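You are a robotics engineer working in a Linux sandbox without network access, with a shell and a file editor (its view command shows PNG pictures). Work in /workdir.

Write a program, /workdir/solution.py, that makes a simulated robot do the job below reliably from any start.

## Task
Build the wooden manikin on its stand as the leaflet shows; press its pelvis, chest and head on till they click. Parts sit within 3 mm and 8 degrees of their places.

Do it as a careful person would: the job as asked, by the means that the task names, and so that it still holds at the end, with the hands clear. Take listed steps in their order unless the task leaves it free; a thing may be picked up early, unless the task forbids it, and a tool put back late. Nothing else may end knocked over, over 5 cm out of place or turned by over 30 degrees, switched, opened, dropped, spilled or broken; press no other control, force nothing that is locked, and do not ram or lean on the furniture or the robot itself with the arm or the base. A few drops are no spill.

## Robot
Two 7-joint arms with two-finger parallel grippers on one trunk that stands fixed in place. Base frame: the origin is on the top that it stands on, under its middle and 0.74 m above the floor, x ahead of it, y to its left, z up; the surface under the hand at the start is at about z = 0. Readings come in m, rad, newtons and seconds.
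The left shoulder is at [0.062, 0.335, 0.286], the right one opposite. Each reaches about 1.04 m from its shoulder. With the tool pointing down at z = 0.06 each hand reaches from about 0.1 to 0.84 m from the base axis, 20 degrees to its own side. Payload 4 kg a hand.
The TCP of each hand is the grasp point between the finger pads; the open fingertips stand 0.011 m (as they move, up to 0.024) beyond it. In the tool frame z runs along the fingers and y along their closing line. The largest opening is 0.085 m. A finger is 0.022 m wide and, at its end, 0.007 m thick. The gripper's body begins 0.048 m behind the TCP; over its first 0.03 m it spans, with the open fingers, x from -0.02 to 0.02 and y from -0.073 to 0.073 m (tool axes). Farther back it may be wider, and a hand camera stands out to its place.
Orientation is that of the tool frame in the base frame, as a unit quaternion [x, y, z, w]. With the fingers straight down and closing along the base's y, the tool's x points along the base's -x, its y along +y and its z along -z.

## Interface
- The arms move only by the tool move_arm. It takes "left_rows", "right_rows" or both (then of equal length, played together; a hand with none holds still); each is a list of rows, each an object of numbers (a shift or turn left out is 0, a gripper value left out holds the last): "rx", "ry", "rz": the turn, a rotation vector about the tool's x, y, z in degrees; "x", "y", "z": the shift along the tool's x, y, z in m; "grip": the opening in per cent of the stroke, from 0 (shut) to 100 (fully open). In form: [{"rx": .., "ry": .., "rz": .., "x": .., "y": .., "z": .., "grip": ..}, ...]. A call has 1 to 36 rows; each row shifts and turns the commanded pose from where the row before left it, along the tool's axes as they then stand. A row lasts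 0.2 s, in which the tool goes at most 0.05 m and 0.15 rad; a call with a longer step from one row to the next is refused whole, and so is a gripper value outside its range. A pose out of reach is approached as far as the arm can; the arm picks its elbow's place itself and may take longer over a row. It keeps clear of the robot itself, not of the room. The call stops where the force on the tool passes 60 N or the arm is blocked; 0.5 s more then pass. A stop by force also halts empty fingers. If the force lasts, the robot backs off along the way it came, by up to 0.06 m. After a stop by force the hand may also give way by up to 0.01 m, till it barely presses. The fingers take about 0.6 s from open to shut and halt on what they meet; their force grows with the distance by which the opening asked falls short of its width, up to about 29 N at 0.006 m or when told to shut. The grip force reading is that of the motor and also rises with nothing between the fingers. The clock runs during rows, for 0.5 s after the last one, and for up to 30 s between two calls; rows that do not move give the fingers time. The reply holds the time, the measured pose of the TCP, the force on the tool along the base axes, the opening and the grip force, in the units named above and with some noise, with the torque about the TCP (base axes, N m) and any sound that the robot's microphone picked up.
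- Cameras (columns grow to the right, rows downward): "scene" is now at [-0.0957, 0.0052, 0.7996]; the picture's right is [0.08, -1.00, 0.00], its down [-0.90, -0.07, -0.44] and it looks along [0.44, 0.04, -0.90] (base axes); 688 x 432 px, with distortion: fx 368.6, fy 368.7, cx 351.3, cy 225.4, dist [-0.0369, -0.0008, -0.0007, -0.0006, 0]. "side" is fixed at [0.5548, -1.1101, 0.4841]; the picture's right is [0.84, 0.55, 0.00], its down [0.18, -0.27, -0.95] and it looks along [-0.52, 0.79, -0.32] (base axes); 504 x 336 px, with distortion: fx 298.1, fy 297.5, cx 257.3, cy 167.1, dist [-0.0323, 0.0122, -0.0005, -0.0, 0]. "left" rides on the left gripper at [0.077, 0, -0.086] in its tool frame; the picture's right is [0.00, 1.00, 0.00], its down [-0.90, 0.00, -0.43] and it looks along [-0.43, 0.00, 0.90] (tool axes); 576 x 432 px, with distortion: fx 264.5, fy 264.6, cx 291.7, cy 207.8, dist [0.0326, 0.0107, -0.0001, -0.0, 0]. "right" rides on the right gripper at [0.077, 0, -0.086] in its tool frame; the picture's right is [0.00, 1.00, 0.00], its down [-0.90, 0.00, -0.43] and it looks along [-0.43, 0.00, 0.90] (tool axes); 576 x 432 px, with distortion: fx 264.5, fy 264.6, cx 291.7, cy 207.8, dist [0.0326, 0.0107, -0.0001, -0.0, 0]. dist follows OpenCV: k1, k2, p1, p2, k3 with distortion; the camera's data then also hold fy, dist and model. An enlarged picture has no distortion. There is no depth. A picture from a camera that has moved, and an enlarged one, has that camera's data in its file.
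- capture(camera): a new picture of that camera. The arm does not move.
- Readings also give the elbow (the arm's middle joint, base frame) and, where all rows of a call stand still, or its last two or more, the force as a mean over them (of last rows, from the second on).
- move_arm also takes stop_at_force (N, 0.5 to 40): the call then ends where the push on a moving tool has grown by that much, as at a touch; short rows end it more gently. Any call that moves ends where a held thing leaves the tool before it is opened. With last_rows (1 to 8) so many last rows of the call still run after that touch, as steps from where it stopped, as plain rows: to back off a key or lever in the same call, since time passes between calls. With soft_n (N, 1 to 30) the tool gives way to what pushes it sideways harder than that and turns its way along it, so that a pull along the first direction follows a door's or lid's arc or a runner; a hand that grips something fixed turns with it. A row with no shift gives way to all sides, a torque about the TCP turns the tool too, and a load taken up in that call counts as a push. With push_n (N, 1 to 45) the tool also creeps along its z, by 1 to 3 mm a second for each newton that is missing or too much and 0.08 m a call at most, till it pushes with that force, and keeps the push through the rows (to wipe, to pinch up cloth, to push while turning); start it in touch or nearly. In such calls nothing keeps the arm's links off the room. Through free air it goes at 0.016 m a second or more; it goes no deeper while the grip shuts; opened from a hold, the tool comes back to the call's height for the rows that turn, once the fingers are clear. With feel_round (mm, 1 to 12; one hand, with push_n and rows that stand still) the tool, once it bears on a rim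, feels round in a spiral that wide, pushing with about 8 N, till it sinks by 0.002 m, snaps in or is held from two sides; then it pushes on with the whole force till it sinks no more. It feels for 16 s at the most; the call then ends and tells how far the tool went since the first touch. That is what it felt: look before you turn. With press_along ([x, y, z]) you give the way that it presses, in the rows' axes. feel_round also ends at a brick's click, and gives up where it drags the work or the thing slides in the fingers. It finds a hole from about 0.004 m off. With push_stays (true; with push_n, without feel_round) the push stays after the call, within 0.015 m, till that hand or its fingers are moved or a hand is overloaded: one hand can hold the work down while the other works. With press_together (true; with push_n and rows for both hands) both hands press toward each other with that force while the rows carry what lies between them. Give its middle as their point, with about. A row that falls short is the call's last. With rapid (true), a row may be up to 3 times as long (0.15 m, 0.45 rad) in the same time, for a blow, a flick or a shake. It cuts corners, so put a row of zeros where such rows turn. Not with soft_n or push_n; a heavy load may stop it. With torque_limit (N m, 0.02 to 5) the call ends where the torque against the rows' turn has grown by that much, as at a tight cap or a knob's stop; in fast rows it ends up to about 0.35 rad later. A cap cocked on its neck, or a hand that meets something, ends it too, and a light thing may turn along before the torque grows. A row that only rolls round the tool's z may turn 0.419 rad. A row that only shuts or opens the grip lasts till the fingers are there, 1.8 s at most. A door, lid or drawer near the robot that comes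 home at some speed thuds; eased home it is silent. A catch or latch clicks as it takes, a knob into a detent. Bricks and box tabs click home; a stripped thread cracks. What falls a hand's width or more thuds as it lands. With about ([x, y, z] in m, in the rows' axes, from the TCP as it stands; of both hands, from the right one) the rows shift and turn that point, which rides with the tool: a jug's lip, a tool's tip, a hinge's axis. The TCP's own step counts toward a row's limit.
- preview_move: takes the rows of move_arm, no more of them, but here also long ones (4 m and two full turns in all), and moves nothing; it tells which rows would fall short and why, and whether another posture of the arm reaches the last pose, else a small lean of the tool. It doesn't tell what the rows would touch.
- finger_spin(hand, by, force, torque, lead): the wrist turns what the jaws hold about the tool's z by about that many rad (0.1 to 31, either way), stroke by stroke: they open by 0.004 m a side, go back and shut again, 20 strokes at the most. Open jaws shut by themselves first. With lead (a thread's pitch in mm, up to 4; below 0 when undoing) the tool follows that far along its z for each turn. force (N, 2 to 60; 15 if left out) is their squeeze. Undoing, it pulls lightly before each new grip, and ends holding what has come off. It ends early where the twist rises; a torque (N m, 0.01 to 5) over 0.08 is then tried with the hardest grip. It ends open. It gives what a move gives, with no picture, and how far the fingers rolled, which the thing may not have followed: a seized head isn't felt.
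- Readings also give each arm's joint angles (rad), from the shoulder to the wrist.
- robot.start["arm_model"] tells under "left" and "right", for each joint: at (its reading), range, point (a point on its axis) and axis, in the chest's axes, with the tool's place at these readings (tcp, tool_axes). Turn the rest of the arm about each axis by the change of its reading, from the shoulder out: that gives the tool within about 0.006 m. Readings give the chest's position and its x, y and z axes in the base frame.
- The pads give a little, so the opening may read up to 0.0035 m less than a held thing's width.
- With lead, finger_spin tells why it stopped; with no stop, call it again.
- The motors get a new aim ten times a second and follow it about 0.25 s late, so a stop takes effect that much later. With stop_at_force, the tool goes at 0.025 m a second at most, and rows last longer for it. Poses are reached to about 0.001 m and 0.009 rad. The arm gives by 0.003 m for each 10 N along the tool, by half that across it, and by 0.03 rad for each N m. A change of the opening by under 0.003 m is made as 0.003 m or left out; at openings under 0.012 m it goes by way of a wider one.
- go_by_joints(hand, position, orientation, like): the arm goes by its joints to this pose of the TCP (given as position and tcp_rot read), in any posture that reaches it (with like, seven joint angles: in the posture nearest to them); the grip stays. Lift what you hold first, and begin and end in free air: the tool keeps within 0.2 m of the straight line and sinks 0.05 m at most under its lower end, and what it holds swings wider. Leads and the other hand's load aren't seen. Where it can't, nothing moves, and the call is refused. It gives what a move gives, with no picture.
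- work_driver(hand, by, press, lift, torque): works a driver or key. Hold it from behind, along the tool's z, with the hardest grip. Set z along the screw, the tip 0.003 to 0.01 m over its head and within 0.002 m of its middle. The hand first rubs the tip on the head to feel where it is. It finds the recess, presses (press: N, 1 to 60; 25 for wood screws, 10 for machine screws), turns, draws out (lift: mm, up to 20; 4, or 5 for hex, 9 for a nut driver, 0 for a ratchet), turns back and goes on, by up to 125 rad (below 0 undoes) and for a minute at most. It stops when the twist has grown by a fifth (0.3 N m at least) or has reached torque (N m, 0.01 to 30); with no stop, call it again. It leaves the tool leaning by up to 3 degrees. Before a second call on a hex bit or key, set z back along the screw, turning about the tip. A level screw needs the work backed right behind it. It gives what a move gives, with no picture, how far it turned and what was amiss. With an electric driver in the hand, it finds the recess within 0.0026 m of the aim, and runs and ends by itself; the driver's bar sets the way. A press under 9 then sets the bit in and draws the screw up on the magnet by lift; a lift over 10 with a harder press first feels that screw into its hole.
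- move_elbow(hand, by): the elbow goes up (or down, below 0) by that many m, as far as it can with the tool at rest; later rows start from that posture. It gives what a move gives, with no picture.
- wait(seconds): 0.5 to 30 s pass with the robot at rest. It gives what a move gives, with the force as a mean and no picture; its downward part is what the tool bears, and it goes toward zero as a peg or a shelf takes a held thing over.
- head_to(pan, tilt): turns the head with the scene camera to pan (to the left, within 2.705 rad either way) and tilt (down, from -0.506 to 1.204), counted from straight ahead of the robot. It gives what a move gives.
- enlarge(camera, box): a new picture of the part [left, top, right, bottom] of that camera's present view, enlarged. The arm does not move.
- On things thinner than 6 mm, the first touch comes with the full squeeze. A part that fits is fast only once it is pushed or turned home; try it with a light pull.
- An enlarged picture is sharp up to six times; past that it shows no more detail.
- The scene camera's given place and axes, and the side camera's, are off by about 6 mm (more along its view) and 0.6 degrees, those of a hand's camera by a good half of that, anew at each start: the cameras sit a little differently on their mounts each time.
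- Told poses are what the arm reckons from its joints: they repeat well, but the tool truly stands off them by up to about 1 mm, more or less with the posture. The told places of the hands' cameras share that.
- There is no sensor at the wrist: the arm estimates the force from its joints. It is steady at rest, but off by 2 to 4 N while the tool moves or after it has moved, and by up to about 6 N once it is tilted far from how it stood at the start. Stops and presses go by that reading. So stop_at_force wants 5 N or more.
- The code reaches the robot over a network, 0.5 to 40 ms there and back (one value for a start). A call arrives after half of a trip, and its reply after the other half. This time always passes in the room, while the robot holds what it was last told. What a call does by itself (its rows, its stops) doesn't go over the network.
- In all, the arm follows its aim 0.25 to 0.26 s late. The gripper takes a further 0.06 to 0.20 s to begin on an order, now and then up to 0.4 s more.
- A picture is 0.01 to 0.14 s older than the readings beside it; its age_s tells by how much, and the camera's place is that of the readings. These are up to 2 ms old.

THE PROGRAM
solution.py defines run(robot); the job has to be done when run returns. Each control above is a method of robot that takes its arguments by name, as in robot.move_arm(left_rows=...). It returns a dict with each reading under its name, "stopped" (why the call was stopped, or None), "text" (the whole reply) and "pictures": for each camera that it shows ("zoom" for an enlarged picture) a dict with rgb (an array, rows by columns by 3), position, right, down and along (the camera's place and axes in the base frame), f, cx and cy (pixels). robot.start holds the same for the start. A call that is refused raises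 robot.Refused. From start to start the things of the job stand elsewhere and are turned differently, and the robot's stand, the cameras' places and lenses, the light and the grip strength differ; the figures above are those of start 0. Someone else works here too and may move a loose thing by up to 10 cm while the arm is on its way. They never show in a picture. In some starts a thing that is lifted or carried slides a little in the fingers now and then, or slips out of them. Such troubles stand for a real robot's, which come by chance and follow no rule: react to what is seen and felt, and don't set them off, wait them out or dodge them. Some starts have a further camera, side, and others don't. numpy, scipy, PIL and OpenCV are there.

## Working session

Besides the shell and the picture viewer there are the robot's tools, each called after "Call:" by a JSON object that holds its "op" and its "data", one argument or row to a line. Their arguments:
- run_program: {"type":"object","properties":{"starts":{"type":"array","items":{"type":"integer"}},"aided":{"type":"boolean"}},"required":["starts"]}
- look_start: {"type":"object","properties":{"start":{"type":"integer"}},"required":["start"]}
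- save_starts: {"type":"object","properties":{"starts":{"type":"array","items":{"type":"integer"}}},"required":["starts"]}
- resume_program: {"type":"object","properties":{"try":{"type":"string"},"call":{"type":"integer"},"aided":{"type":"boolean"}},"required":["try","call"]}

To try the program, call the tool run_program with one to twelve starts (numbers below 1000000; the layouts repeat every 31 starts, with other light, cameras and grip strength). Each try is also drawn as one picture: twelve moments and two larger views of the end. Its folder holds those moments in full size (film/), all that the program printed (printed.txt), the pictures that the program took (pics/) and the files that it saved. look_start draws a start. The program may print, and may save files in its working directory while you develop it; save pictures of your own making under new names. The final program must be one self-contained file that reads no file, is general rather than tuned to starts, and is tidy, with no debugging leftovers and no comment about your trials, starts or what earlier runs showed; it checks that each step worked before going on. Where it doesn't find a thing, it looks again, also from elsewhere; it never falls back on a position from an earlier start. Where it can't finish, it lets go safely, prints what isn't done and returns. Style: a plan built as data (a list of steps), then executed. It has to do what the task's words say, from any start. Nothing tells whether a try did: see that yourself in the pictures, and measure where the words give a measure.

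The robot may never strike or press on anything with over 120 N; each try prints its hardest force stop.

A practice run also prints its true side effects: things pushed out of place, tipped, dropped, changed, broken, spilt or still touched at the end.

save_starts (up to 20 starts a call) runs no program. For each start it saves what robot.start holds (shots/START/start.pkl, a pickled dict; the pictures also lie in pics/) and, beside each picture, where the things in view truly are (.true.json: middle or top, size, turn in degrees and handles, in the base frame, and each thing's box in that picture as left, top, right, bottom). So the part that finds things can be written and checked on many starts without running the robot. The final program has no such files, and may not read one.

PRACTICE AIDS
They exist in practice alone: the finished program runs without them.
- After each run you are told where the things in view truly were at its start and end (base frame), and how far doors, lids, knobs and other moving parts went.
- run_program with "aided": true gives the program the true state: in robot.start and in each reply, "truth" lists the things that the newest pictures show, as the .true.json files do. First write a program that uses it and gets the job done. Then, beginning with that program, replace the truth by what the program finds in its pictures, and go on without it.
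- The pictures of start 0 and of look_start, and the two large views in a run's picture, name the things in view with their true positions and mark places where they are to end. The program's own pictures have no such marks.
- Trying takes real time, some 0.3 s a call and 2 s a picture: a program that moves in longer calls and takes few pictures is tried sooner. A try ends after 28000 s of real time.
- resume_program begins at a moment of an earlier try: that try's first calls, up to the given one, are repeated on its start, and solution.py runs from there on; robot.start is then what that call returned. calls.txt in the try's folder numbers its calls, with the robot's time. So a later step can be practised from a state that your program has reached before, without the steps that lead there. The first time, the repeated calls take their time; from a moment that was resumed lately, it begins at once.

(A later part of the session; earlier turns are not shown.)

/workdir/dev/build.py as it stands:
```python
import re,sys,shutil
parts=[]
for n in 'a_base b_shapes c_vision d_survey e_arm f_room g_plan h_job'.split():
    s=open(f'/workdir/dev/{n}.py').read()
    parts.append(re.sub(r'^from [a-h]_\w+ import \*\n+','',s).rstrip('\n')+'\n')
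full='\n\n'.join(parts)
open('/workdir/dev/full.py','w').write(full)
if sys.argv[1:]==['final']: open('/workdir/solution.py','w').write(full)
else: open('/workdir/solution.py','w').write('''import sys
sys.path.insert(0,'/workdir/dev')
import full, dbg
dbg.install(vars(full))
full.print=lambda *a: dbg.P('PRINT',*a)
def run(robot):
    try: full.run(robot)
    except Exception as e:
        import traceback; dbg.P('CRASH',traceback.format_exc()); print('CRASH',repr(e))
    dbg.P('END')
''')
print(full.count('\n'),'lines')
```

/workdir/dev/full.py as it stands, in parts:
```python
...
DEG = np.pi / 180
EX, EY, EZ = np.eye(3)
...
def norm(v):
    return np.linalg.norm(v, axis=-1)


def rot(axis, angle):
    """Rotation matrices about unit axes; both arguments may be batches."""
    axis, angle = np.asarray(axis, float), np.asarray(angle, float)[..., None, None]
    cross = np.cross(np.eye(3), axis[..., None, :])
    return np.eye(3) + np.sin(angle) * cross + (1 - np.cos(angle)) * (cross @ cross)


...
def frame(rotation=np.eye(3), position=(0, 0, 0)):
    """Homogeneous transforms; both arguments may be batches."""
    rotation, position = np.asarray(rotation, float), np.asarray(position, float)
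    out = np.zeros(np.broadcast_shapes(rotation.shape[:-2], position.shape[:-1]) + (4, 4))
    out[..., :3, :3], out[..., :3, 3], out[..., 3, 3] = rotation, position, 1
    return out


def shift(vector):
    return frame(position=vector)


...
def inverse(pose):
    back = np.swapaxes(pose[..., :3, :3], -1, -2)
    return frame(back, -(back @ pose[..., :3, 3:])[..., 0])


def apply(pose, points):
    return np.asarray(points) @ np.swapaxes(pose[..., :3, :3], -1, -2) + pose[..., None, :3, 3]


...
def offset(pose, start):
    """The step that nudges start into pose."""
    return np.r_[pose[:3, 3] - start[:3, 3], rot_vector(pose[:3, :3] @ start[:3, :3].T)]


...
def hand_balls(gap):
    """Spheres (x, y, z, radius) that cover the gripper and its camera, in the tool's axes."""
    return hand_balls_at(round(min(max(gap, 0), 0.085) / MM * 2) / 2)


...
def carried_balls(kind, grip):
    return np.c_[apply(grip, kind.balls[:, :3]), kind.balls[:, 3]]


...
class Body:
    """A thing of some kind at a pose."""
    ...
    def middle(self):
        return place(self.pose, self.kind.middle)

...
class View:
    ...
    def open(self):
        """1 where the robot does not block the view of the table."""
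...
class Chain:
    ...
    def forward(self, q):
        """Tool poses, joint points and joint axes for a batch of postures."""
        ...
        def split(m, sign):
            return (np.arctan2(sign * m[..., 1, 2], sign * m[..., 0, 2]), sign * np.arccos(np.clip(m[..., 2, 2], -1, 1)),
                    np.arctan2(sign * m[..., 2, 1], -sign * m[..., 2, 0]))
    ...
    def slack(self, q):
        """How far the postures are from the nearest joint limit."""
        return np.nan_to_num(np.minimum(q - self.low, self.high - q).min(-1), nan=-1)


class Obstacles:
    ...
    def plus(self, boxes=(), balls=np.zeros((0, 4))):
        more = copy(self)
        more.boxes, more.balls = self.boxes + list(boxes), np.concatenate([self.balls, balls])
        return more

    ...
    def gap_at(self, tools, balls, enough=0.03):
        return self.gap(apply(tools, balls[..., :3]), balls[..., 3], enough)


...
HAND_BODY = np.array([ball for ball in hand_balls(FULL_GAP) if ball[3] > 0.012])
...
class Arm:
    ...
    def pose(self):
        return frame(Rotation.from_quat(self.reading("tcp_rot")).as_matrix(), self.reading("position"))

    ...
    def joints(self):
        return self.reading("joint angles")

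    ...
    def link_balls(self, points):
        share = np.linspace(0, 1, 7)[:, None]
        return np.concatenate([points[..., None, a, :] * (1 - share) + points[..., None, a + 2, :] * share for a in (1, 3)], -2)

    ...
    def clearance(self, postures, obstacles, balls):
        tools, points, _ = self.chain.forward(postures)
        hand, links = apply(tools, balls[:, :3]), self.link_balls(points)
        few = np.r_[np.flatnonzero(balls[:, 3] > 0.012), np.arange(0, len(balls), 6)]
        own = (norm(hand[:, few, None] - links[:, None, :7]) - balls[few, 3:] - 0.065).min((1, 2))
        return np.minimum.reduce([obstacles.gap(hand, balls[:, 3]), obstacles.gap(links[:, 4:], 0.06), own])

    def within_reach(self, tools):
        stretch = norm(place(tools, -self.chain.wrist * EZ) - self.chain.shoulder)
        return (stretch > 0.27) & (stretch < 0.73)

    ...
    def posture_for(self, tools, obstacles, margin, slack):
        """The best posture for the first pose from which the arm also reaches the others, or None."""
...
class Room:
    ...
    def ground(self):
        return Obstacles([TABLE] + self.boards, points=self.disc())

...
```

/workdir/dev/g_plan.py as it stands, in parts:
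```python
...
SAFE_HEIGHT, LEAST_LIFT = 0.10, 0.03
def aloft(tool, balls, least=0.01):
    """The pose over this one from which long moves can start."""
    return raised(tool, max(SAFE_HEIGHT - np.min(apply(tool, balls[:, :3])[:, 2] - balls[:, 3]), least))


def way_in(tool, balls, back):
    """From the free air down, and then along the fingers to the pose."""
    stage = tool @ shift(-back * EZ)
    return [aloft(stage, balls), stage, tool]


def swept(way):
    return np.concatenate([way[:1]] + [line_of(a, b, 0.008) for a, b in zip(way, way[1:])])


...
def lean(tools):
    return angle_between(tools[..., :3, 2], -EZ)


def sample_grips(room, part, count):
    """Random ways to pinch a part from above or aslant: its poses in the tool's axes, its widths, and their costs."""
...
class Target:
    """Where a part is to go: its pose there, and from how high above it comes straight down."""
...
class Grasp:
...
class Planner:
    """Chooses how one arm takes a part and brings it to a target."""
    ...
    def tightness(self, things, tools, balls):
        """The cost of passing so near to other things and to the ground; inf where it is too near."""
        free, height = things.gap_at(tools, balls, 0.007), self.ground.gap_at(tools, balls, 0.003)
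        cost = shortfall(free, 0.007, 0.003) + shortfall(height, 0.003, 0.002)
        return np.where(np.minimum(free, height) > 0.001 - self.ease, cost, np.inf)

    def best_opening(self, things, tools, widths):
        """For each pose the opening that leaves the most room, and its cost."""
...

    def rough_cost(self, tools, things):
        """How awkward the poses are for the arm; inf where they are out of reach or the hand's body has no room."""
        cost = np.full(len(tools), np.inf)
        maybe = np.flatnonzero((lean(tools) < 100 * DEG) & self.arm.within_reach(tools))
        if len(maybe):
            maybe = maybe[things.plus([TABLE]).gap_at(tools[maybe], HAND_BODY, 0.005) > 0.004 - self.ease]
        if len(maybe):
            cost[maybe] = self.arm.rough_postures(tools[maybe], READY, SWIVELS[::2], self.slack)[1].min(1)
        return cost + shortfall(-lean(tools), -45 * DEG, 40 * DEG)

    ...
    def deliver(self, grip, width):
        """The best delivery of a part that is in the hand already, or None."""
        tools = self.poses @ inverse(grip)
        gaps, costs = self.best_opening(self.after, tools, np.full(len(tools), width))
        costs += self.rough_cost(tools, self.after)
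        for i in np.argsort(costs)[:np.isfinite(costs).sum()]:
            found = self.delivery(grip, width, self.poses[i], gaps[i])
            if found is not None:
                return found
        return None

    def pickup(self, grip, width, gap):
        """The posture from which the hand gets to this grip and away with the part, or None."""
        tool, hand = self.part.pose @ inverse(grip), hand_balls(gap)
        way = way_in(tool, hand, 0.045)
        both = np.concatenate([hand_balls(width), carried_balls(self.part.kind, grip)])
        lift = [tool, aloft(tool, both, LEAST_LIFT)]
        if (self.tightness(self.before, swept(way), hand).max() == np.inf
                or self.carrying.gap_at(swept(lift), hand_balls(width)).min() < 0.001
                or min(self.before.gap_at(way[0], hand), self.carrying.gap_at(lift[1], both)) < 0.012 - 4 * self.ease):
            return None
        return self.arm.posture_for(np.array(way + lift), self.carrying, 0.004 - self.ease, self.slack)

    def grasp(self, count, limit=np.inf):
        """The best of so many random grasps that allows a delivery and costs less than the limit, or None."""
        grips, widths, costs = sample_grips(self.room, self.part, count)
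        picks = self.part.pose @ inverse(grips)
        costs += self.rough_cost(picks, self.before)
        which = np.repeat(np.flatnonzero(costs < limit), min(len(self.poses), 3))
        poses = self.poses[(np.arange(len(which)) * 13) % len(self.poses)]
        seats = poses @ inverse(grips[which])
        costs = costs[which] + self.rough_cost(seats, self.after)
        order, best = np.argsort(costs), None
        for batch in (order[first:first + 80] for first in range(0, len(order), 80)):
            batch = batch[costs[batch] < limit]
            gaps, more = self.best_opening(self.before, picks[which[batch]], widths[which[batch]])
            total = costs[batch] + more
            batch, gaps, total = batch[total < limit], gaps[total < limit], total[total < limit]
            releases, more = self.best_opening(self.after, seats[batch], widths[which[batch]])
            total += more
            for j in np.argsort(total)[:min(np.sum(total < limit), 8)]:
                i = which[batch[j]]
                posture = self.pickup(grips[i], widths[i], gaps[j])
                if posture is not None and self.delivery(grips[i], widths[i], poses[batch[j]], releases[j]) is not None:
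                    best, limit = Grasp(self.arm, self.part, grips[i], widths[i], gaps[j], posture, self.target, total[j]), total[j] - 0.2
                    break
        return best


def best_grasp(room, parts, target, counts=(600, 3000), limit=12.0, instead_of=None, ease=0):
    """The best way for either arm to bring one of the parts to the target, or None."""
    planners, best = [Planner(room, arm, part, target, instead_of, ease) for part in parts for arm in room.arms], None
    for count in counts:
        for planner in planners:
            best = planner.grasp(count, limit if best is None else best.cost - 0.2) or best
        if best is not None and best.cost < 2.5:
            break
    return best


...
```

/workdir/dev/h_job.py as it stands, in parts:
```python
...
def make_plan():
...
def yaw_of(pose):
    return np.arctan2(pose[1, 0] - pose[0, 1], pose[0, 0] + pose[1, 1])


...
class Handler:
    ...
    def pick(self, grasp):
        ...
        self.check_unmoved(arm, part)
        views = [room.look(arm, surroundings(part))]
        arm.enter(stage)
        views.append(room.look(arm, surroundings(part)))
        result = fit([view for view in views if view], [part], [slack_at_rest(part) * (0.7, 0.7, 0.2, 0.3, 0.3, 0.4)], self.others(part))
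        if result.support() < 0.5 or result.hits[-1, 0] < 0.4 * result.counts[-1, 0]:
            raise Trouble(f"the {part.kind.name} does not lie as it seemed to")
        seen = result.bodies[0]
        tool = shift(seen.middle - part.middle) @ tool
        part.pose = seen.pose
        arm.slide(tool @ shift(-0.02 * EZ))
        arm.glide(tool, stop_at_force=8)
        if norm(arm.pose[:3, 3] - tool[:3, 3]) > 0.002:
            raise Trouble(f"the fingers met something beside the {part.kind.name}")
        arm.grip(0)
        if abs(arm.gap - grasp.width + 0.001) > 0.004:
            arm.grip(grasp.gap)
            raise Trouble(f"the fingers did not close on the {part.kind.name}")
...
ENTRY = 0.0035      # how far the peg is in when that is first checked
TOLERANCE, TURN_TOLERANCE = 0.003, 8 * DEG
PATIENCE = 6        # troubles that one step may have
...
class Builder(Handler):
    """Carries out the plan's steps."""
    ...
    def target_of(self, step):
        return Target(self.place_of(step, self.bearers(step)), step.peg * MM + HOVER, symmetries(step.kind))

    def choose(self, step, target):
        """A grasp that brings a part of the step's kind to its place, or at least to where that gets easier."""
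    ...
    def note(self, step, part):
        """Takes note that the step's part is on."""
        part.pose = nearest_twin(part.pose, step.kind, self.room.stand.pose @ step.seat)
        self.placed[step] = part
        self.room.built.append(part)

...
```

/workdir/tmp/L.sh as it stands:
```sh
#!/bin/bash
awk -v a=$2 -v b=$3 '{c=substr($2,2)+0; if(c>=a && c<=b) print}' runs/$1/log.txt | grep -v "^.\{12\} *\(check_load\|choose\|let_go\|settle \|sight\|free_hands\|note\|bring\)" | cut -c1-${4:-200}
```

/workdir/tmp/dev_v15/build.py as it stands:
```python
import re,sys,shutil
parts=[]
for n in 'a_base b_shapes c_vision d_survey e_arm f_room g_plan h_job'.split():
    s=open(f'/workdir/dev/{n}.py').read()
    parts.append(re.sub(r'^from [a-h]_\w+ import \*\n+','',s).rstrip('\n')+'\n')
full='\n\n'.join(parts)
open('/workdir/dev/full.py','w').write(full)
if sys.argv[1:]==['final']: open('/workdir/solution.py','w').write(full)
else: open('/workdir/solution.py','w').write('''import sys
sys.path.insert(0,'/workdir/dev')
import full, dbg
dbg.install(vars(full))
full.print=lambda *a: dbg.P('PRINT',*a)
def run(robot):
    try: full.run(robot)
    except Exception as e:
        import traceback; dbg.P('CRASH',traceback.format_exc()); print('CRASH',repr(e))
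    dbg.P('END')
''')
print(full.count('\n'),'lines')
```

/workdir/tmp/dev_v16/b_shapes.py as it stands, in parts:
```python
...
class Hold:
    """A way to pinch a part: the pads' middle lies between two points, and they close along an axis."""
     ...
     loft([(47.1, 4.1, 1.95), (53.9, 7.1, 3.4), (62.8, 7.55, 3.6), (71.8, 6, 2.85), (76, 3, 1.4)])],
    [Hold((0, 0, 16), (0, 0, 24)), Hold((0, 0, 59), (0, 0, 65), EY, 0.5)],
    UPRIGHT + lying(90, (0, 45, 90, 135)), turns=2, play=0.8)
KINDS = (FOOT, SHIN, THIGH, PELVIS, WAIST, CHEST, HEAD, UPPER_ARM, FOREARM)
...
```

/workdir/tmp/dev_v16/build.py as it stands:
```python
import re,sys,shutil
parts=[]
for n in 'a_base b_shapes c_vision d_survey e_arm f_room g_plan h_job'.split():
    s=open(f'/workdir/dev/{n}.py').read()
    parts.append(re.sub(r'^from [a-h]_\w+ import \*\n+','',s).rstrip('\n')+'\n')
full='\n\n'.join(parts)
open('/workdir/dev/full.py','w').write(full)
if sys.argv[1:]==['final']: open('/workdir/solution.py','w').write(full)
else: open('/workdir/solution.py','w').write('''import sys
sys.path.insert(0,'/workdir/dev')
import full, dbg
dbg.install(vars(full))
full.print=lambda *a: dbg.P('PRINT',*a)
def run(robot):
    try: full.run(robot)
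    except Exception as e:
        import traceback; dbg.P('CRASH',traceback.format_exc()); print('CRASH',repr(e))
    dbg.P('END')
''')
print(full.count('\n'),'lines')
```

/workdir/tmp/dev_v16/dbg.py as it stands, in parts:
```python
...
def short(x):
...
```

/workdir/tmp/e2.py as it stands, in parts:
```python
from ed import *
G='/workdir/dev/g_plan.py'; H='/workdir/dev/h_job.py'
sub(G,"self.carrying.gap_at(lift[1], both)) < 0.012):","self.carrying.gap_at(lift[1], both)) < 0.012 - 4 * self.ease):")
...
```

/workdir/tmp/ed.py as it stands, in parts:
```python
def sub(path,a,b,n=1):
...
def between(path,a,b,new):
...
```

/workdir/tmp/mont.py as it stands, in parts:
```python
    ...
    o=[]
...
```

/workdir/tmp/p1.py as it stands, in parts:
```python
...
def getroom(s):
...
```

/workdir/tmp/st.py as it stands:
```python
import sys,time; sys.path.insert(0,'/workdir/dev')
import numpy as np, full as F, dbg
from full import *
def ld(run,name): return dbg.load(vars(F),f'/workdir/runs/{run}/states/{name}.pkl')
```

```bash
cd /workdir && python - <<'EOF'
import re,glob,numpy as np,collections
D=collections.defaultdict(list)
for f in glob.glob('runs/016_*/log.txt'):
    L=open(f).read().split('\n')
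    for i,l in enumerate(L):
        if 'check_seat' in l and 'locate' in L[i+1] and 'a0.50 |' not in L[i+1]:
            m=re.search(r'locate (.*?) d\[(.*?)\] r\[(.*?)\].*? a([\d.]+)',L[i+1])
            D[m.group(1)].append([np.linalg.norm(np.array(m.group(2).split(),float)),np.linalg.norm(np.array(m.group(3).split(),float)),float(m.group(4))])
for k,v in D.items(): v=np.array(v); print(k,len(v),v[:,:2].max(0).round(1),v[:,2].min())
EOF
for s in 8; do bash tmp/L.sh 016_start8 290 350 230; done
```

```text
foot 12 [0.7 2.5] 0.92
shin 12 [0.9 0.6] 0.85
thigh 12 [0.6 1.1] 0.89
pelvis 6 [1.9 0.4] 0.88
waist 6 [0.7 1.5] 0.93
chest 6 [2.1 0.8] 0.96
head 6 [1.7 0.7] 0.93
upper arm 11 [1.8 4.1] 0.91
forearm 10 [0.9 7. ] 0.92
  218 c303     settled in 10 miss [-0.44  0.43  0.33] rot [ 0.37  0.19 -0.13] exact [255.1  414.65  90.31]
  219 c304       > move_arm left {'stop_at_force': 6} None [] pos [254.3 413.4  86.8] F [ 3.6 -2.1  3. ]
  220 c306     fit25 measure shin d[ 0.2 -0.1  0.1] r[ 0.1 -0.1 -0.2] 56-0/65,55-0/55 a0.95 | foot d[-0.5 -0.3  0. ] r[-0.1  0.1 -0.2] 103-2/111,97-8/106 a0.93 doubt 0.201
  220 c307     height_left 8.1 exact [254.97 414.94  86.33]
  220 c308       > move_arm left {'stop_at_force': 6} stopped in row 2 (left hand): the force on the tool changed by as much as was asked; the commanded pose now lies on the row's line, as far along as the tool got [] pos [254.2 4
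  221 c310     fit26 measure shin d[0.1 0.  0.1] r[-0.  -0.1 -0.2] 62-1/71,54-1/55 a0.94 | foot d[-0.3  0.1  0. ] r[-0.1  0.1 -1.3] 100-1/105,97-9/107 a0.93 doubt 0.204
  222 c311     height_left 7.9 exact [254.99 414.93  86.23]
  222 c312    thread left put on the left shin 
  224 c315      fit27 measure shin d[ 0.4  0.2 -0.3] r[-0.  -0.1  1.2] 45-0/45,62-0/68 a0.95 | foot d[-0.9  0.   0.3] r[ 0.1 -0.2 -1.6] 119-7/127,107-5/121 a0.93 doubt 0.197
  228 c323     settled in 2 miss [-0.16  0.22  0.13] rot [0.1  0.06 0.09] exact [254.44 415.17  90.81]
  228 c324       > move_arm left {'stop_at_force': 6} stopped in row 2 (left hand): the force on the tool changed by as much as was asked; the commanded pose now lies on the row's line, as far along as the tool got [] pos [254.1 4
  229 c326     fit28 measure shin d[-0.2 -0.   0.3] r[ 0.  -0.  -0.2] 60-1/66,43-0/43 a0.94 | foot d[ 0.  -0.1 -0.2] r[-0.1  0.4 -0.1] 105-0/110,112-8/121 a0.94 doubt 0.178
  229 c327     height_left 10.1 exact [254.65 415.03  88.39]
  230 c328    thread left put on the left shin 
  232 c331      fit29 measure shin d[ 0.2  0.2 -0. ] r[ 0.2  0.1 -1.6] 76-0/77,62-0/68 a0.96 | foot d[-1.4  0.4  0.6] r[-0.  -0.6 -1.3] 123-6/133,109-4/124 a0.94 doubt 0.165
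  234 c335     settled in 0 miss [-0.26 -0.09 -0.97] rot [-0.46 -0.06  0.2 ] exact [253.69 415.71  91.89]
  234 c336       > move_arm left {'stop_at_force': 6} None [] pos [252.  415.3  85.4] F [3.9 1.1 1.5]
  235 c338     fit30 measure shin d[-0.  0.  0.] r[-0.2 -0.1  0. ] 55-0/64,43-0/44 a0.95 | foot d[-1.5  0.1 -0.3] r[-0.1  0.5  1.7] 93-1/111,102-6/110 a0.94 doubt 0.183
  235 c339     height_left 6.5 exact [252.54 416.72  85.08]
  236 c340       > move_arm left {'stop_at_force': 6} stopped in row 2 (left hand): the force on the tool changed by as much as was asked; the commanded pose now lies on the row's line, as far along as the tool got [] pos [251.8 4
  237 c342     fit31 measure shin d[-0.   0.2 -0.1] r[-0.3 -0.2  0.1] 49-0/58,40-0/41 a0.94 | foot d[-1.5  0.4 -0.1] r[-0.7  0.3  0.8] 88-4/97,97-8/106 a0.91 doubt 0.200
  237 c343     height_left 3.0 exact [252.42 417.6   81.8 ]
  238 c344    !! Trouble the shin does not go on its peg
  238 c344  PRINT Trouble at 'put on the left shin': the shin does not go on its peg.
  238 c344  recover
  246 c350    put_aside left
```

```bash
cd /workdir && bash tmp/L.sh 016_start8 240 303 250; bash tmp/L.sh 016_start8 344 470 200 | grep -v locate | head -60;  python tmp/mont.py tmp/m.png 1 1 runs/016_start8/fits/{24,25,28,31}.jpg
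```

```text
  202 c266     settled in 19 miss [-0.33  0.04 -0.62] rot [-0.1  -0.01  0.09] exact [255.3  414.62  90.89]
  203 c267       > move_arm left {'stop_at_force': 6} stopped in row 3 (left hand): the force on the tool changed by as much as was asked; the commanded pose now lies on the row's line, as far along as the tool got [] pos [254.6 413.   87.3] F [1.4 0
  204 c269     fit22 measure shin d[-0.1 -0.2 -0.1] r[-0.1 -0.2 -0.3] 65-0/74,48-0/51 a0.95 | foot d[-0.5 -0.1 -0. ] r[ 0.1 -0.   0.1] 102-1/107,116-7/123 a0.94 doubt 0.189
  204 c270     height_left 8.6 exact [255.37 414.56  87.02]
  204 c271       > move_arm left {'stop_at_force': 6} stopped in row 3 (left hand): the force on the tool changed by as much as was asked; the commanded pose now lies on the row's line, as far along as the tool got [] pos [254.5 412.8  86.4] F [ 1.  
  205 c273     fit23 measure shin d[-0.1 -0.2 -0. ] r[-0.1 -0.2 -0.2] 66-1/73,48-0/51 a0.94 | foot d[-0.4 -0.  -0.1] r[ 0.2  0.1 -0.2] 100-1/104,113-7/121 a0.94 doubt 0.195
  206 c274     height_left 7.8 exact [255.19 414.18  86.1 ]
  206 c275    thread left put on the left shin 
  209 c279      fit24 measure shin d[-0.2 -0.2 -0. ] r[ 0.2 -0.  -0.8] 72-1/73,70-1/77 a0.95 | foot d[-0.5 -0.4  0.2] r[ 0.1  0.2 -1.1] 107-6/117,110-3/116 a0.94 doubt 0.207
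  218 c303     settled in 10 miss [-0.44  0.43  0.33] rot [ 0.37  0.19 -0.13] exact [255.1  414.65  90.31]
  238 c344    !! Trouble the shin does not go on its peg
  238 c344  PRINT Trouble at 'put on the left shin': the shin does not go on its peg.
  238 c344  recover
  246 c350    put_aside left
  247 c351      fit32 fit_load shin d[-0.1  0.   0.3] r[-0.3  0.  -0.3] 118-2/123 a0.94 
  247 c351     set_down left 
  250 c355        fit33 fit_load shin d[-1.8 -0.  -1.6] r[ 0.1 -0.2  0. ] 99-4/151 a0.91 
  250 c355       SLID shin [0.09 0.2  2.34] [ 0.13 -0.23  0.03]
  251 c357        > move_arm left {'stop_at_force': 5} None [] pos [384.7 106.5  43.5] F [ 0.6 -1.3  1.1]
  253 c362      fit34 set_down shin d[ 0.3 -0.   0.6] r[-0.1  0.4 -0. ] 142-5/214,161-5/206 a0.95 
  253 c362   review
  268 c379   survey 
  300 c414   found 12 of 12 views 16 []
  300 c414  put put on the left shin
  301 c414   pick G(right shin@[380.57  97.57  35.01] w20.0 gap25.0 cost0.8 z[-0.27  0.26 -0.93] rise17)
  310 c423    fit41 pick shin d[ 0.3 -0.3  0.7] r[ 0.1  0.1 -1.2] 93-0/93,93-0/93 a0.97 
  310 c425      > move_arm right {'stop_at_force': 8} None [] pos [383.6  93.8  49.5] F [ 0.  -0.9 -0.9]
  312 c429     fit42 fit_load shin d[ 0.3 -0.1  0. ] r[-0.5  0.2  0. ] 60-2/64 a0.89 
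  312 c429   seat right put on the left shin 
  314 c430       > go_by_joints right {'hand': 'right'} stopped (right hand): the held thing left the tool; the commanded pose is now the measured one [] pos [265.9 376.5 161.4] F [-0.5 -1.7 -0.5]
  314 c430     !! Trouble the right arm was stopped on its way: stopped (right hand): the held thing left the tool; the commanded pose is now the measured one
  314 c430  PRINT Trouble at 'put on the left shin': the right arm was stopped on its way: stopped (right hand): the held thing left the tool; the commanded pose is now the measured one.
  314 c430  recover
  314 c430   review
  341 c454   survey 
```

View /workdir/tmp/m.png

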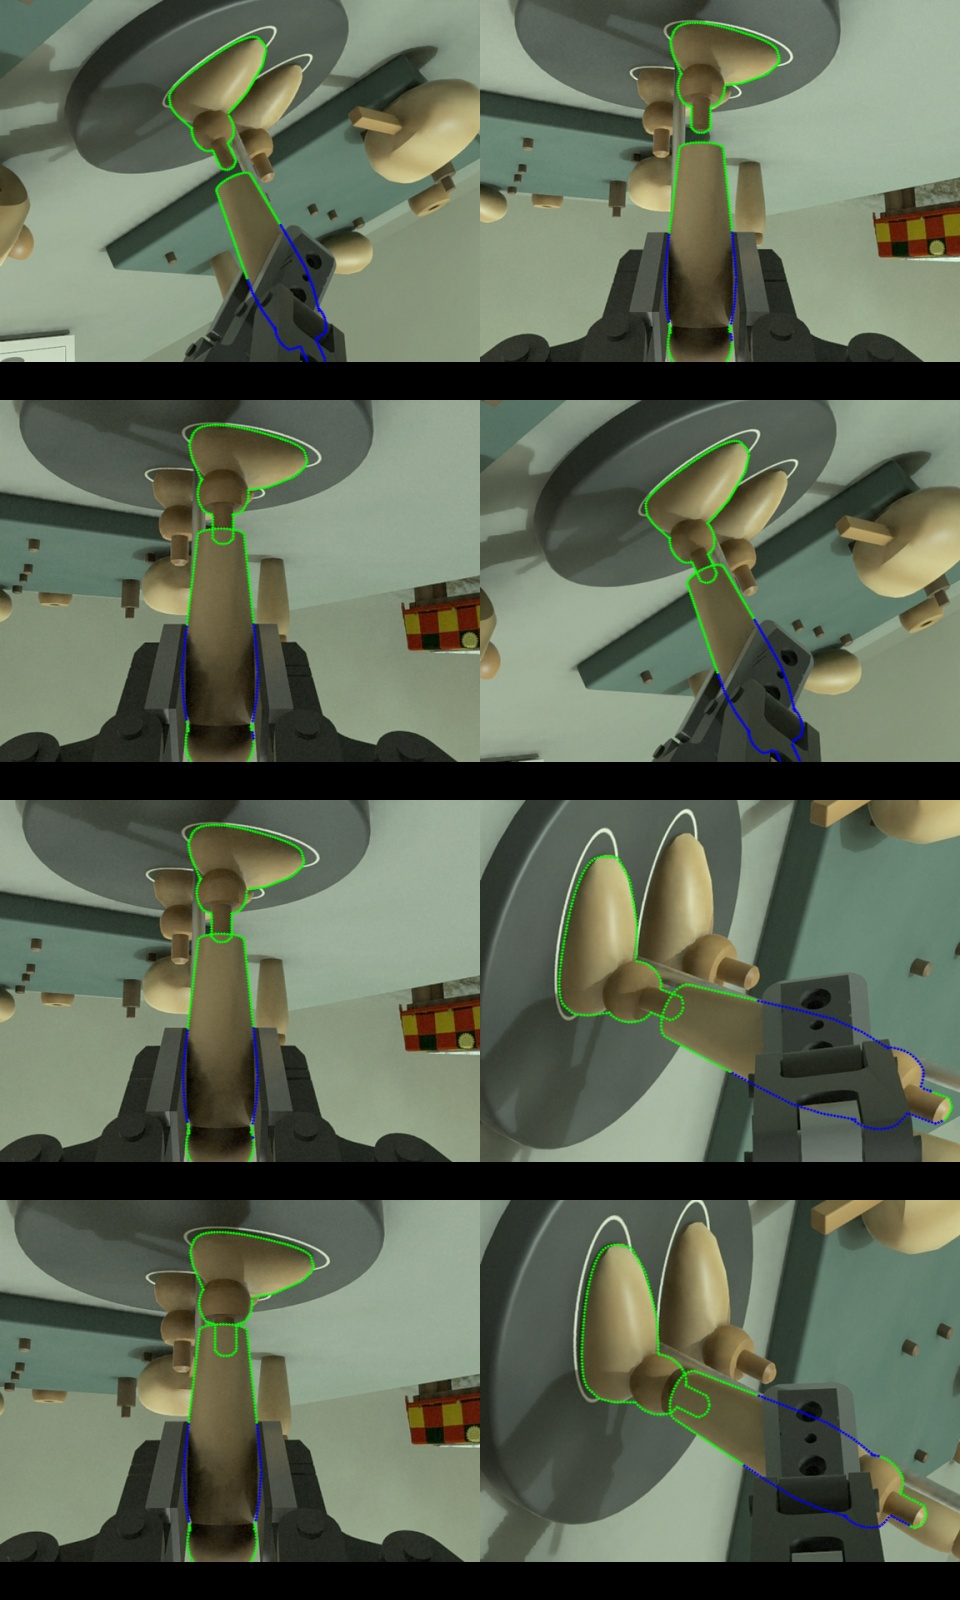

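```bash
cd /workdir && bash tmp/L.sh 016_start8 195 266 250; ls runs/016_start8/states; cd tmp; cat > q7.py <<'EOF'
from st import *
b=ld('016_start8','t344'); room=b.room; arm=room.arms[0]
print(arm.pose, arm.gap, room.stand.pose)
things=room.things(arm)
B=hand_balls(arm.gap); W=apply(arm.pose,B[:,:3])
d=things.tree.query(W)[0]-B[:,3]; i=np.argsort(d)[:5]; print(d[i]*1e3,B[i]*1e3,W[i]*1e3, things.tree.data[things.tree.query(W[i])[1]]*1e3)
print(arm.joints, arm.chain.slack(arm.joints))
print(room.ground().gap_at(arm.pose,B)*1e3, arm.clearance(arm.joints[None],room.ground(),HAND_BODY))
L=arm.link_balls(arm.chain.forward(arm.joints)[1]); print(L)
EOF
python q7.py
```

```text
  170 c200   check_seat put on the right foot 
  170 c200    fit17 locate foot d[ 0.2 -0.1 -0. ] r[-0.2  0.1 -0. ] 125-2/129,122-4/152 a0.95 | stand d[0.2 0.  0. ] r[ 0.  0. -0.] 75-0/75,76-0/82 a0.96 doubt 0.122
  170 c200  put put on the left shin
  170 c200   pick G(left shin@[332.26 182.33  49.62] w20.1 gap25.1 cost1.0 z[-0.78  0.2  -0.6 ] rise17)
  174 c208    fit18 pick shin d[ 0.6  0.1 -0. ] r[ 0.1  0.  -1.4] 144-4/154,141-5/156 a0.95 
  175 c210      > move_arm left {'stop_at_force': 8} None [] pos [342.7 180.1  60.5] F [ 2.2  1.4 -0.1]
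  177 c214     fit19 fit_load shin d[ 0.  -0.1 -0.1] r[-0.2 -0.7  0.4] 99-4/132 a0.91 
  177 c214   seat left put on the left shin 
  179 c218      fit20 fit_load shin d[-0.1  0.1  0.2] r[-0.3  0.5 -0.1] 117-3/127 a0.93 
  180 c219    thread left put on the left shin 
  185 c224      fit21 measure shin d[-0.2 -0.4  0.6] r[-0.2 -0.2  0.8] 64-0/64,73-1/80 a0.95 | foot d[-0.1 -0.4  0.1] r[-0.   0.3 -1. ] 136-6/143,108-1/113 a0.95 doubt 0.185
  202 c266     settled in 19 miss [-0.33  0.04 -0.62] rot [-0.1  -0.01  0.09] exact [255.3  414.62  90.89]
s1009.pkl
s1084.pkl
s1098.pkl
s1142.pkl
s1187.pkl
s1238.pkl
s145.pkl
s200.pkl
s344.pkl
s414.pkl
s430.pkl
s482.pkl
s536.pkl
s582.pkl
s632.pkl
s680.pkl
s768.pkl
s777.pkl
s80.pkl
s833.pkl
s887.pkl
s895.pkl
s941.pkl
s948.pkl
t1098.pkl
t344.pkl
t430.pkl
[[ 0.29 -0.88 -0.37  0.25]
 [-0.52 -0.47  0.71  0.41]
 [-0.8  -0.01 -0.6   0.1 ]
 [ 0.    0.    0.    1.  ]] 0.0198 [[ 0.    1.    0.    0.25]
 [-1.    0.    0.    0.44]
 [ 0.    0.    1.    0.01]
 [ 0.    0.    0.    1.  ]]
[-0.59 -0.57  1.25  1.87  2.46] [[ -9.7  -11.3   23.04   1.3 ]
 [ -7.3  -13.7   20.54   3.9 ]
 [ -2.4  -13.7   20.54   3.9 ]
 [ -7.3  -13.7   15.84   3.9 ]
 [ -9.7  -15.7   23.04   1.3 ]] [[250.63 440.76  90.73]
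 [254.37 438.86  90.32]
 [255.79 436.3   86.39]
 [256.13 435.53  93.12]
 [254.5  442.84  90.77]] [[251.14 441.17  91.  ]
 [251.15 438.44  91.  ]
 [251.15 438.44  87.  ]
 [251.15 438.44  93.  ]
 [251.14 441.17  91.  ]]
[0.44 0.75 0.04 2.23 0.59 1.04 0.13] 0.29872999999999994
30.0 [0.03]
[[0.06 0.33 0.29]
 [0.11 0.31 0.34]
 [0.15 0.29 0.39]
 [0.19 0.27 0.44]
 [0.24 0.25 0.49]
 [0.28 0.23 0.54]
 [0.32 0.21 0.59]
 [0.32 0.21 0.59]
 [0.33 0.21 0.54]
 [0.34 0.21 0.49]
 [0.35 0.2  0.44]
 [0.35 0.2  0.39]
 [0.36 0.2  0.33]
 [0.37 0.19 0.28]]
```

```bash
cd /workdir && cat tmp/p1.py; python dev/build.py; cd tmp; (time python p1.py > a.txt) 2>&1 | grep real; tail -30 a.txt | cut -c1-220
```

```text
from sv import *
from g_plan import *
import os
W=[FOOT,SHIN,THIGH,UPPER_ARM,FOREARM]*2+[PELVIS,WAIST,CHEST,HEAD]
def getroom(s):
    st=pickle.load(open(f'/workdir/shots/{s}/start.pkl','rb'))
    class R: start=st
    room=Room(R); V,room.stand=load(s)
    x,y=room.stand.pose[:2,3]
    room.furniture = [box_between((x + 0.47, -2, 0), (2, 2, 2)), box_between((-1, y + 0.97, 0), (2, 2, 2)),box_between((-0.05, -2, 0), (1, y - 0.47, 0.16)),box_between((0.42, -2, 0), (1, y - 0.47, 0.28))]
    fn=f'/workdir/tmp/room{s}.pkl'
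    if not os.path.exists(fn):
        room.overview=lambda s:V; room.survey(W)
        pickle.dump(([(KINDS.index(b.kind),b.pose) for b in room.loose],room.boards,room.clutter,room.unseen),open(fn,'wb'))
    L,room.boards,room.clutter,room.unseen=pickle.load(open(fn,'rb'))
    room.loose=[Body(KINDS[k],p) for k,p in L]
    return room
STEPS=[(FOOT,17,0,6.5),(FOOT,-17,0,6.5),(SHIN,17,22,10),(SHIN,-17,22,10),(THIGH,17,83,10),(THIGH,-17,83,10),(PELVIS,0,146,16),(WAIST,0,179,30),(CHEST,0,197,12),(HEAD,0,257,11),(UPPER_ARM,38,235,8.5),(UPPER_ARM,-38,235,8.5),(FOREARM,93,236,10),(FOREARM,-93,236,10)]
if __name__=='__main__':
  for s in map(int,sys.argv[1:]):
    room=getroom(s); o=[]; t0=time.time()
    for kind,x,z,peg in STEPS:
        pose=room.stand.pose@frame(rot(EZ,np.pi*(kind is UPPER_ARM and x<0)),(x*MM,0,z*MM))
        T=Target(pose,(peg+5)*MM,symmetries(kind)); t=time.time()
        parts=[p for p in room.loose if p.kind is kind]
        g=best_grasp(room,parts,T); tag=''
        if g is None or g.cost>7:
            for p in parts:
                d=best_detour(room,p,T,16 if g is None else g.cost-2+2*(tag=='*'))
                if d: g=d; tag='*'
        if g:
            if tag or g.cost>4: o.append('%s%s:%s%.1f/%d'%(kind.name[:4],tag,g.arm.hand[0],g.cost,np.degrees(lean(g.part.pose@inverse(g.grip))))+('p' if g.width<0.008 else '')+('^' if tag and g.target.pose[2,2]>0.99 else ''))
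            room.loose.remove(g.part)
        else:
            o.append(kind.name[:4]+':NONE'); room.loose.remove(parts[0])
        room.built.append(Body(kind,pose))
    print(s,'%.0fs'%(time.time()-t0),' '.join(o),flush=True)
2182 lines
real	0m0.517s
```

```bash
cd /workdir/tmp; export OMP_NUM_THREADS=1; (python p1.py 1 2 3 4 5 6 7 > a.txt &  python p1.py 8 9 10 11 12 13 14 > b.txt; wait); cat a.txt b.txt | cut -c1-220; cat > e3.py <<'EOF'
from ed import *
G='/workdir/dev/g_plan.py'; H='/workdir/dev/h_job.py'; B='/workdir/dev/b_shapes.py'
between(G,'    def rough_cost(self','    def rough_cost(self'[:0]+'        """How awkward the poses','''    def best_release(self, tools, widths):
        """For each pose at the target the opening that lets the part go, and the cost of the hand's being there, shut or open."""
        gaps, costs = self.best_opening(self.after, tools, widths)
        if len(tools):
            costs = np.maximum(costs, self.tightness(self.carrying, tools, np.array([hand_balls(width) for width in widths])))
        return gaps, costs

    def rough_cost(self, tools, things):
''')
between(G,'''        gaps, costs = self.best_opening(self.after, tools, np.full''','''    def pickup(''','''        awkward = self.rough_cost(tools, self.after)
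        gaps, tight = self.best_release(tools, np.full(len(tools), width))
        best, limit = None, np.inf
        for i in np.argsort(awkward + tight):
            found = awkward[i] + tight[i] < limit and self.delivery(grip, width, self.poses[i], gaps[i])
            if found and awkward[i] + found.cost < limit:
                best, limit = found, awkward[i] + found.cost - 0.1
        return best

''')
between(G,'''            releases, more = self.best_opening(self.after''','''def best_grasp(''','''            releases, tight = self.best_release(seats[batch], widths[which[batch]])
            for j in np.argsort(total + tight)[:8]:
                i = which[batch[j]]
                posture = self.pickup(grips[i], widths[i], gaps[j]) if total[j] + tight[j] < limit else None
                delivery = posture is not None and self.delivery(grips[i], widths[i], poses[batch[j]], releases[j])
                if delivery and total[j] + delivery.cost < limit:
                    best = Grasp(self.arm, self.part, grips[i], widths[i], gaps[j], posture, self.target, total[j] + delivery.cost)
                    limit = best.cost - 0.2
        return best


''')
sub(B,'''    [Hold((0, 0, 16), (0, 0, 24)), Hold((0, 0, 59), (0, 0, 65), EY, 0.5)],
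''','''    # Its round part has twelve flats, and it turns as it is let go unless two of them lie on the pads.
    [Hold((0, 0, 16), (0, 0, 24), rot(EZ, turn * DEG) @ EX) for turn in range(15, 180, 30)] + [Hold((0, 0, 59), (0, 0, 65), EY, 0.5)] * 3,
''')
sub(H,'''        tool = shift(seen.middle - part.middle) @ tool
''','''        turn = np.clip(offset(seen.pose, part.pose)[5], -6 * DEG, 6 * DEG)
        tool = frame(rot(EZ, turn), seen.middle) @ shift(-part.middle) @ tool
''')
sub(H,"TOLERANCE, TURN_TOLERANCE = 0.003, 8 * DEG","TOLERANCE, TURN_TOLERANCE = 0.003, 6.5 * DEG")
EOF
python e3.py; cd ..; python dev/build.py; cd tmp; (python p1.py 1 2 3 4 5 6 7 > a.txt &  python p1.py 8 9 10 11 12 13 14 > b.txt; wait); cat a.txt b.txt | cut -c1-220
```

```text
1 3s foot:l4.8/39p
2 34s foot*:r5.5/26p^ foot:r4.2/54p shin:r6.1/63 uppe*:r1.9/32^
3 6s ches*:l3.1/26
4 4s ches:l4.1/32
5 10s pelv*:l2.2/39 ches*:l2.8/10 uppe:r4.7/11
6 4s 
7 5s pelv*:l2.2/4 uppe:l4.6/43
8 6s pelv*:l3.2/7
9 4s foot*:l2.9/0p^
10 21s pelv:NONE
11 28s pelv*:r2.0/15 uppe:NONE
12 10s pelv*:l2.4/15 ches*:r3.4/11
13 21s foot*:r2.9/6p^ pelv*:r3.7/30 ches:r5.7/66p uppe:NONE
14 3s foot:l5.1/25p
2192 lines
1 3s foot:l4.8/39p
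2 15s foot*:r6.7/38p^ foot*:l7.3/14p shin:r4.8/68 uppe:l5.6/7 uppe*:r2.8/36^
3 7s foot:l4.1/25p pelv:l4.0/4 ches*:l3.2/2
4 3s ches:l4.1/32
5 11s pelv*:l3.7/39 ches*:l2.6/5 uppe:l4.9/23 uppe*:r3.4/31
6 3s 
7 9s pelv*:l3.7/4 ches*:l2.5/8 uppe:l5.6/53
8 8s foot*:l4.1/8p^ pelv*:l3.7/10
9 5s foot*:l2.9/0p^
10 22s pelv:NONE
11 28s pelv*:r2.8/15 uppe:NONE
12 9s pelv*:l3.4/15 ches*:r3.5/5
13 25s foot*:r3.2/11^ pelv*:r6.6/31 ches:l5.8/18p uppe:NONE
14 3s foot:l5.1/25p
```

```bash
cd /workdir/tmp; export OMP_NUM_THREADS=1; cat > p4.py <<'EOF'
import p1
from p1 import getroom,sys,time
from h_job import *
for s in map(int,sys.argv[1:]):
    room=getroom(s); b=Builder(room,make_plan()); o=[]; t0=time.time()
    for step in b.plan:
        if not isinstance(step,Put): continue
        for k in range(8):
            T=b.target_of(step)
            try: g=b.choose(step,T)
            except Trouble as e: o.append(step.kind.name+':NONE'); g=None; break
            if g.target is T: break
            o.append('%s*:%s%.1f/%d'%(g.part.kind.name[:5],g.arm.hand[0],g.cost,np.degrees(lean(g.part.pose@inverse(g.grip))))+('p' if g.width<0.008 else '')+('@%d,%d'%tuple(g.part.middle[:2]*1e3)))
            g.part.pose=g.target.pose
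        if g and g.cost>4: o.append('%s:%s%.1f/%d'%(g.part.kind.name[:5],g.arm.hand[0],g.cost,np.degrees(lean(g.part.pose@inverse(g.grip))))+('p' if g.width<0.008 else ''))
        room.loose.remove(g.part if g else [p for p in room.loose if p.kind is step.kind][0]); b.note(step,Body(step.kind,T.pose))
    print(s,'%.0fs'%(time.time()-t0),' '.join(o),flush=True)
EOF
(python p4.py 10 2 10 > a.txt &  python p4.py 11 13 13 > b.txt; wait); cat a.txt b.txt | cut -c1-320
```

```text
10 107s waist*:l1.5/29@170,621 pelvis:NONE
2 18s foot*:r5.5/40p@89,259 foot:r4.0/51 shin:r5.2/61 upper:l4.9/5 upper*:r2.0/27@141,308
10 110s waist*:l1.5/29@170,621 pelvis:NONE
11 119s pelvi*:r2.8/15@115,206 forea*:l1.0/19@219,-330 upper*:l7.3/39@146,-342
13 189s foot*:r3.2/11@119,-5 pelvi*:r5.2/34@109,32 forea*:l0.7/0@276,-318 forea*:l0.7/10@285,-249 forea*:l0.9/1@144,-70 upper arm:NONE
13 187s foot*:r3.2/11@119,-5 pelvi*:r5.2/34@109,32 forea*:l0.7/0@276,-318 forea*:l0.7/10@285,-249 forea*:l0.9/1@144,-70 upper arm:NONE
```

```bash
cd /workdir/tmp; export OMP_NUM_THREADS=1; grep "pick G.*pelvis\|PRINT" ../runs/016_start10/log.txt | cut -c1-160; cat > q8.py <<'EOF'
import p1,dbg
from p1 import getroom,sys,time
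from h_job import *
np.set_printoptions(precision=1,suppress=True)
def why(room,part):
  print(dbg.short(part),part.pose[:3,:3].round(2).tolist(),'near',[dbg.short(p) for p in room.loose if p is not part and norm(p.middle-part.middle)<0.12],'clutter',norm(room.clutter-part.middle).min())
  for arm in room.arms:
    g,w,c=sample_grips(room,part,30000); picks=part.pose@inverse(g)
    P=Planner(room,arm,part,Target(room.stand.pose,0.01,np.eye(4)[None]),ease=1)
    wr=arm.within_reach(picks)&(lean(picks)<100*DEG); body=P.before.plus([TABLE]).gap_at(picks,HAND_BODY,0.005)>0.002
    rc=P.rough_cost(picks,P.before); ok=np.flatnonzero(np.isfinite(rc))
    gaps,cost=P.best_opening(P.before,picks[ok],w[ok]); k=np.isfinite(cost); ok,gaps,cost=ok[k],gaps[k],cost[k]
    why=Counter()
    for i,gap,cc in list(zip(ok,gaps,cost))[:150]:
        grip,width=g[i],w[i]; tool,hand=picks[i],hand_balls(gap); way=way_in(tool,hand,0.045)
        both=np.concatenate([hand_balls(width),carried_balls(part.kind,grip)]); lift=[tool,aloft(tool,both,LEAST_LIFT)]
        if P.tightness(P.before,swept(way),hand).max()==np.inf: why['way']+=1
        elif P.carrying.gap_at(swept(lift),hand_balls(width)).min()<0.001: why['lift']+=1
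        elif min(P.before.gap_at(way[0],hand),P.carrying.gap_at(lift[1],both))<0.004: why['top']+=1
        elif arm.posture_for(np.array(way+lift),P.carrying,0.004-P.ease,P.slack) is None: why['posture']+=1
        else:
            why['ok']+=1
            if why['ok']<4: print('   ',tool[:3,2]*100,c[i],rc[i],cc)
    print(' ',arm.hand,len(g),'reach',wr.sum(),'body',body.sum(),(wr&body).sum(),'rough',np.isfinite(rc).sum(),'open',len(ok),why)
if __name__=='__main__':
  for s,kind in ((10,PELVIS),(13,UPPER_ARM)):
    room=getroom(s); print(s,room.stand.pose[:3,3]*1e3,[(p[:3,3]*1e3,np.degrees(yaw_of(p))) for p,h in room.boards],room.unseen)
    for part in room.loose:
        if part.kind is kind: why(room,part)
EOF
python q8.py
```

```text
  427 c501   pick G(left pelvis@[174.4  554.92  13.85] w57.8 gap62.8 cost4.2 z[ 0.63 -0.35 -0.69] rise8)
  444 c526   pick G(left pelvis@[447.16 638.31  12.95] w57.8 gap62.8 cost2.6 z[-0.32 -0.52 -0.79] rise23)
  800 c1037 PRINT The manikin is built.
10 [250.  439.9  10. ] [(array([283. , 627.9,   0. ]), np.float64(90.0)), (array([264. , 233.9,   0. ]), np.float64(90.0))] [(array([[ 0.9,  0. ,  0.3,  0.7],
       [-0. ,  1. , -0. ,  0.4],
       [-0.3,  0. ,  0.9,  0.1],
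       [ 0. ,  0. ,  0. ,  1. ]]), array([0.1, 0.2, 0.1]))]
pelvis@[174.5 554.5  13.5] [[0.79, 0.58, -0.21], [0.38, -0.19, 0.91], [0.48, -0.79, -0.37]] near ['waist@[170.1 621.4   7.9]'] clutter 0.05170471598233862
  left 17 reach 0 body 17 0 rough 0 open 0 Counter()
  right 22 reach 0 body 22 0 rough 0 open 0 Counter()
13 [250.4  -9.9  10. ] [(array([284. , 178.1,   0. ]), np.float64(90.0)), (array([ 287.5, -244.2,    0. ]), np.float64(83.2901611328125))] [(array([[ 0.9, -0.1,  0.3,  0.6],
       [ 0.1,  1. ,  0. , -0. ],
       [-0.3,  0. ,  0.9,  0.1],
       [ 0. ,  0. ,  0. ,  1. ]]), array([0.1, 0.2, 0.1]))]
upper arm@[ 176.3 -320.1   10.5] [[0.11, 0.69, -0.71], [0.99, -0.11, 0.05], [-0.05, -0.71, -0.7]] near ['forearm@[ 277.  -318.9   51.8]'] clutter 0.07476564528676134
  left 37 reach 13 body 0 0 rough 0 open 0 Counter()
  right 39 reach 36 body 0 0 rough 0 open 0 Counter()
upper arm@[366.1 -34.7   7.3] [[0.04, 1.0, 0.03], [-0.98, 0.03, 0.21], [0.21, -0.03, 0.98]] near ['thigh@[439.7  28.9  35.1]'] clutter 0.1397190147758052
    [ -3.1  -9.8 -99.5] 2.9174875247107517 0.2588340342694249 0.0
    [ -0.3 -69.6 -71.8] 1.4093989897534513 0.809460919059256 1.1446115605229925
    [ -4.4  43.9 -89.8] 2.1790227199592507 0.37624185560175516 0.0008451167333627649
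  left 3250 reach 2944 body 2483 2468 rough 2433 open 2396 Counter({'ok': 140, 'posture': 7, 'way': 2, 'lift': 1})
    [-15.1 -64.8 -74.6] 5.919512149225957 0.856886067218967 0.03320825094536702
    [ -2.6 -21.8 -97.6] 4.44740660526166 0.26550087134747336 0.015360074325744554
    [ -1.9 -40.  -91.7] 2.416995892935855 0.5533040481237014 0.04233391067708706
  right 3223 reach 3084 body 2433 2360 rough 2360 open 2318 Counter({'ok': 148, 'way': 1, 'posture': 1})
```

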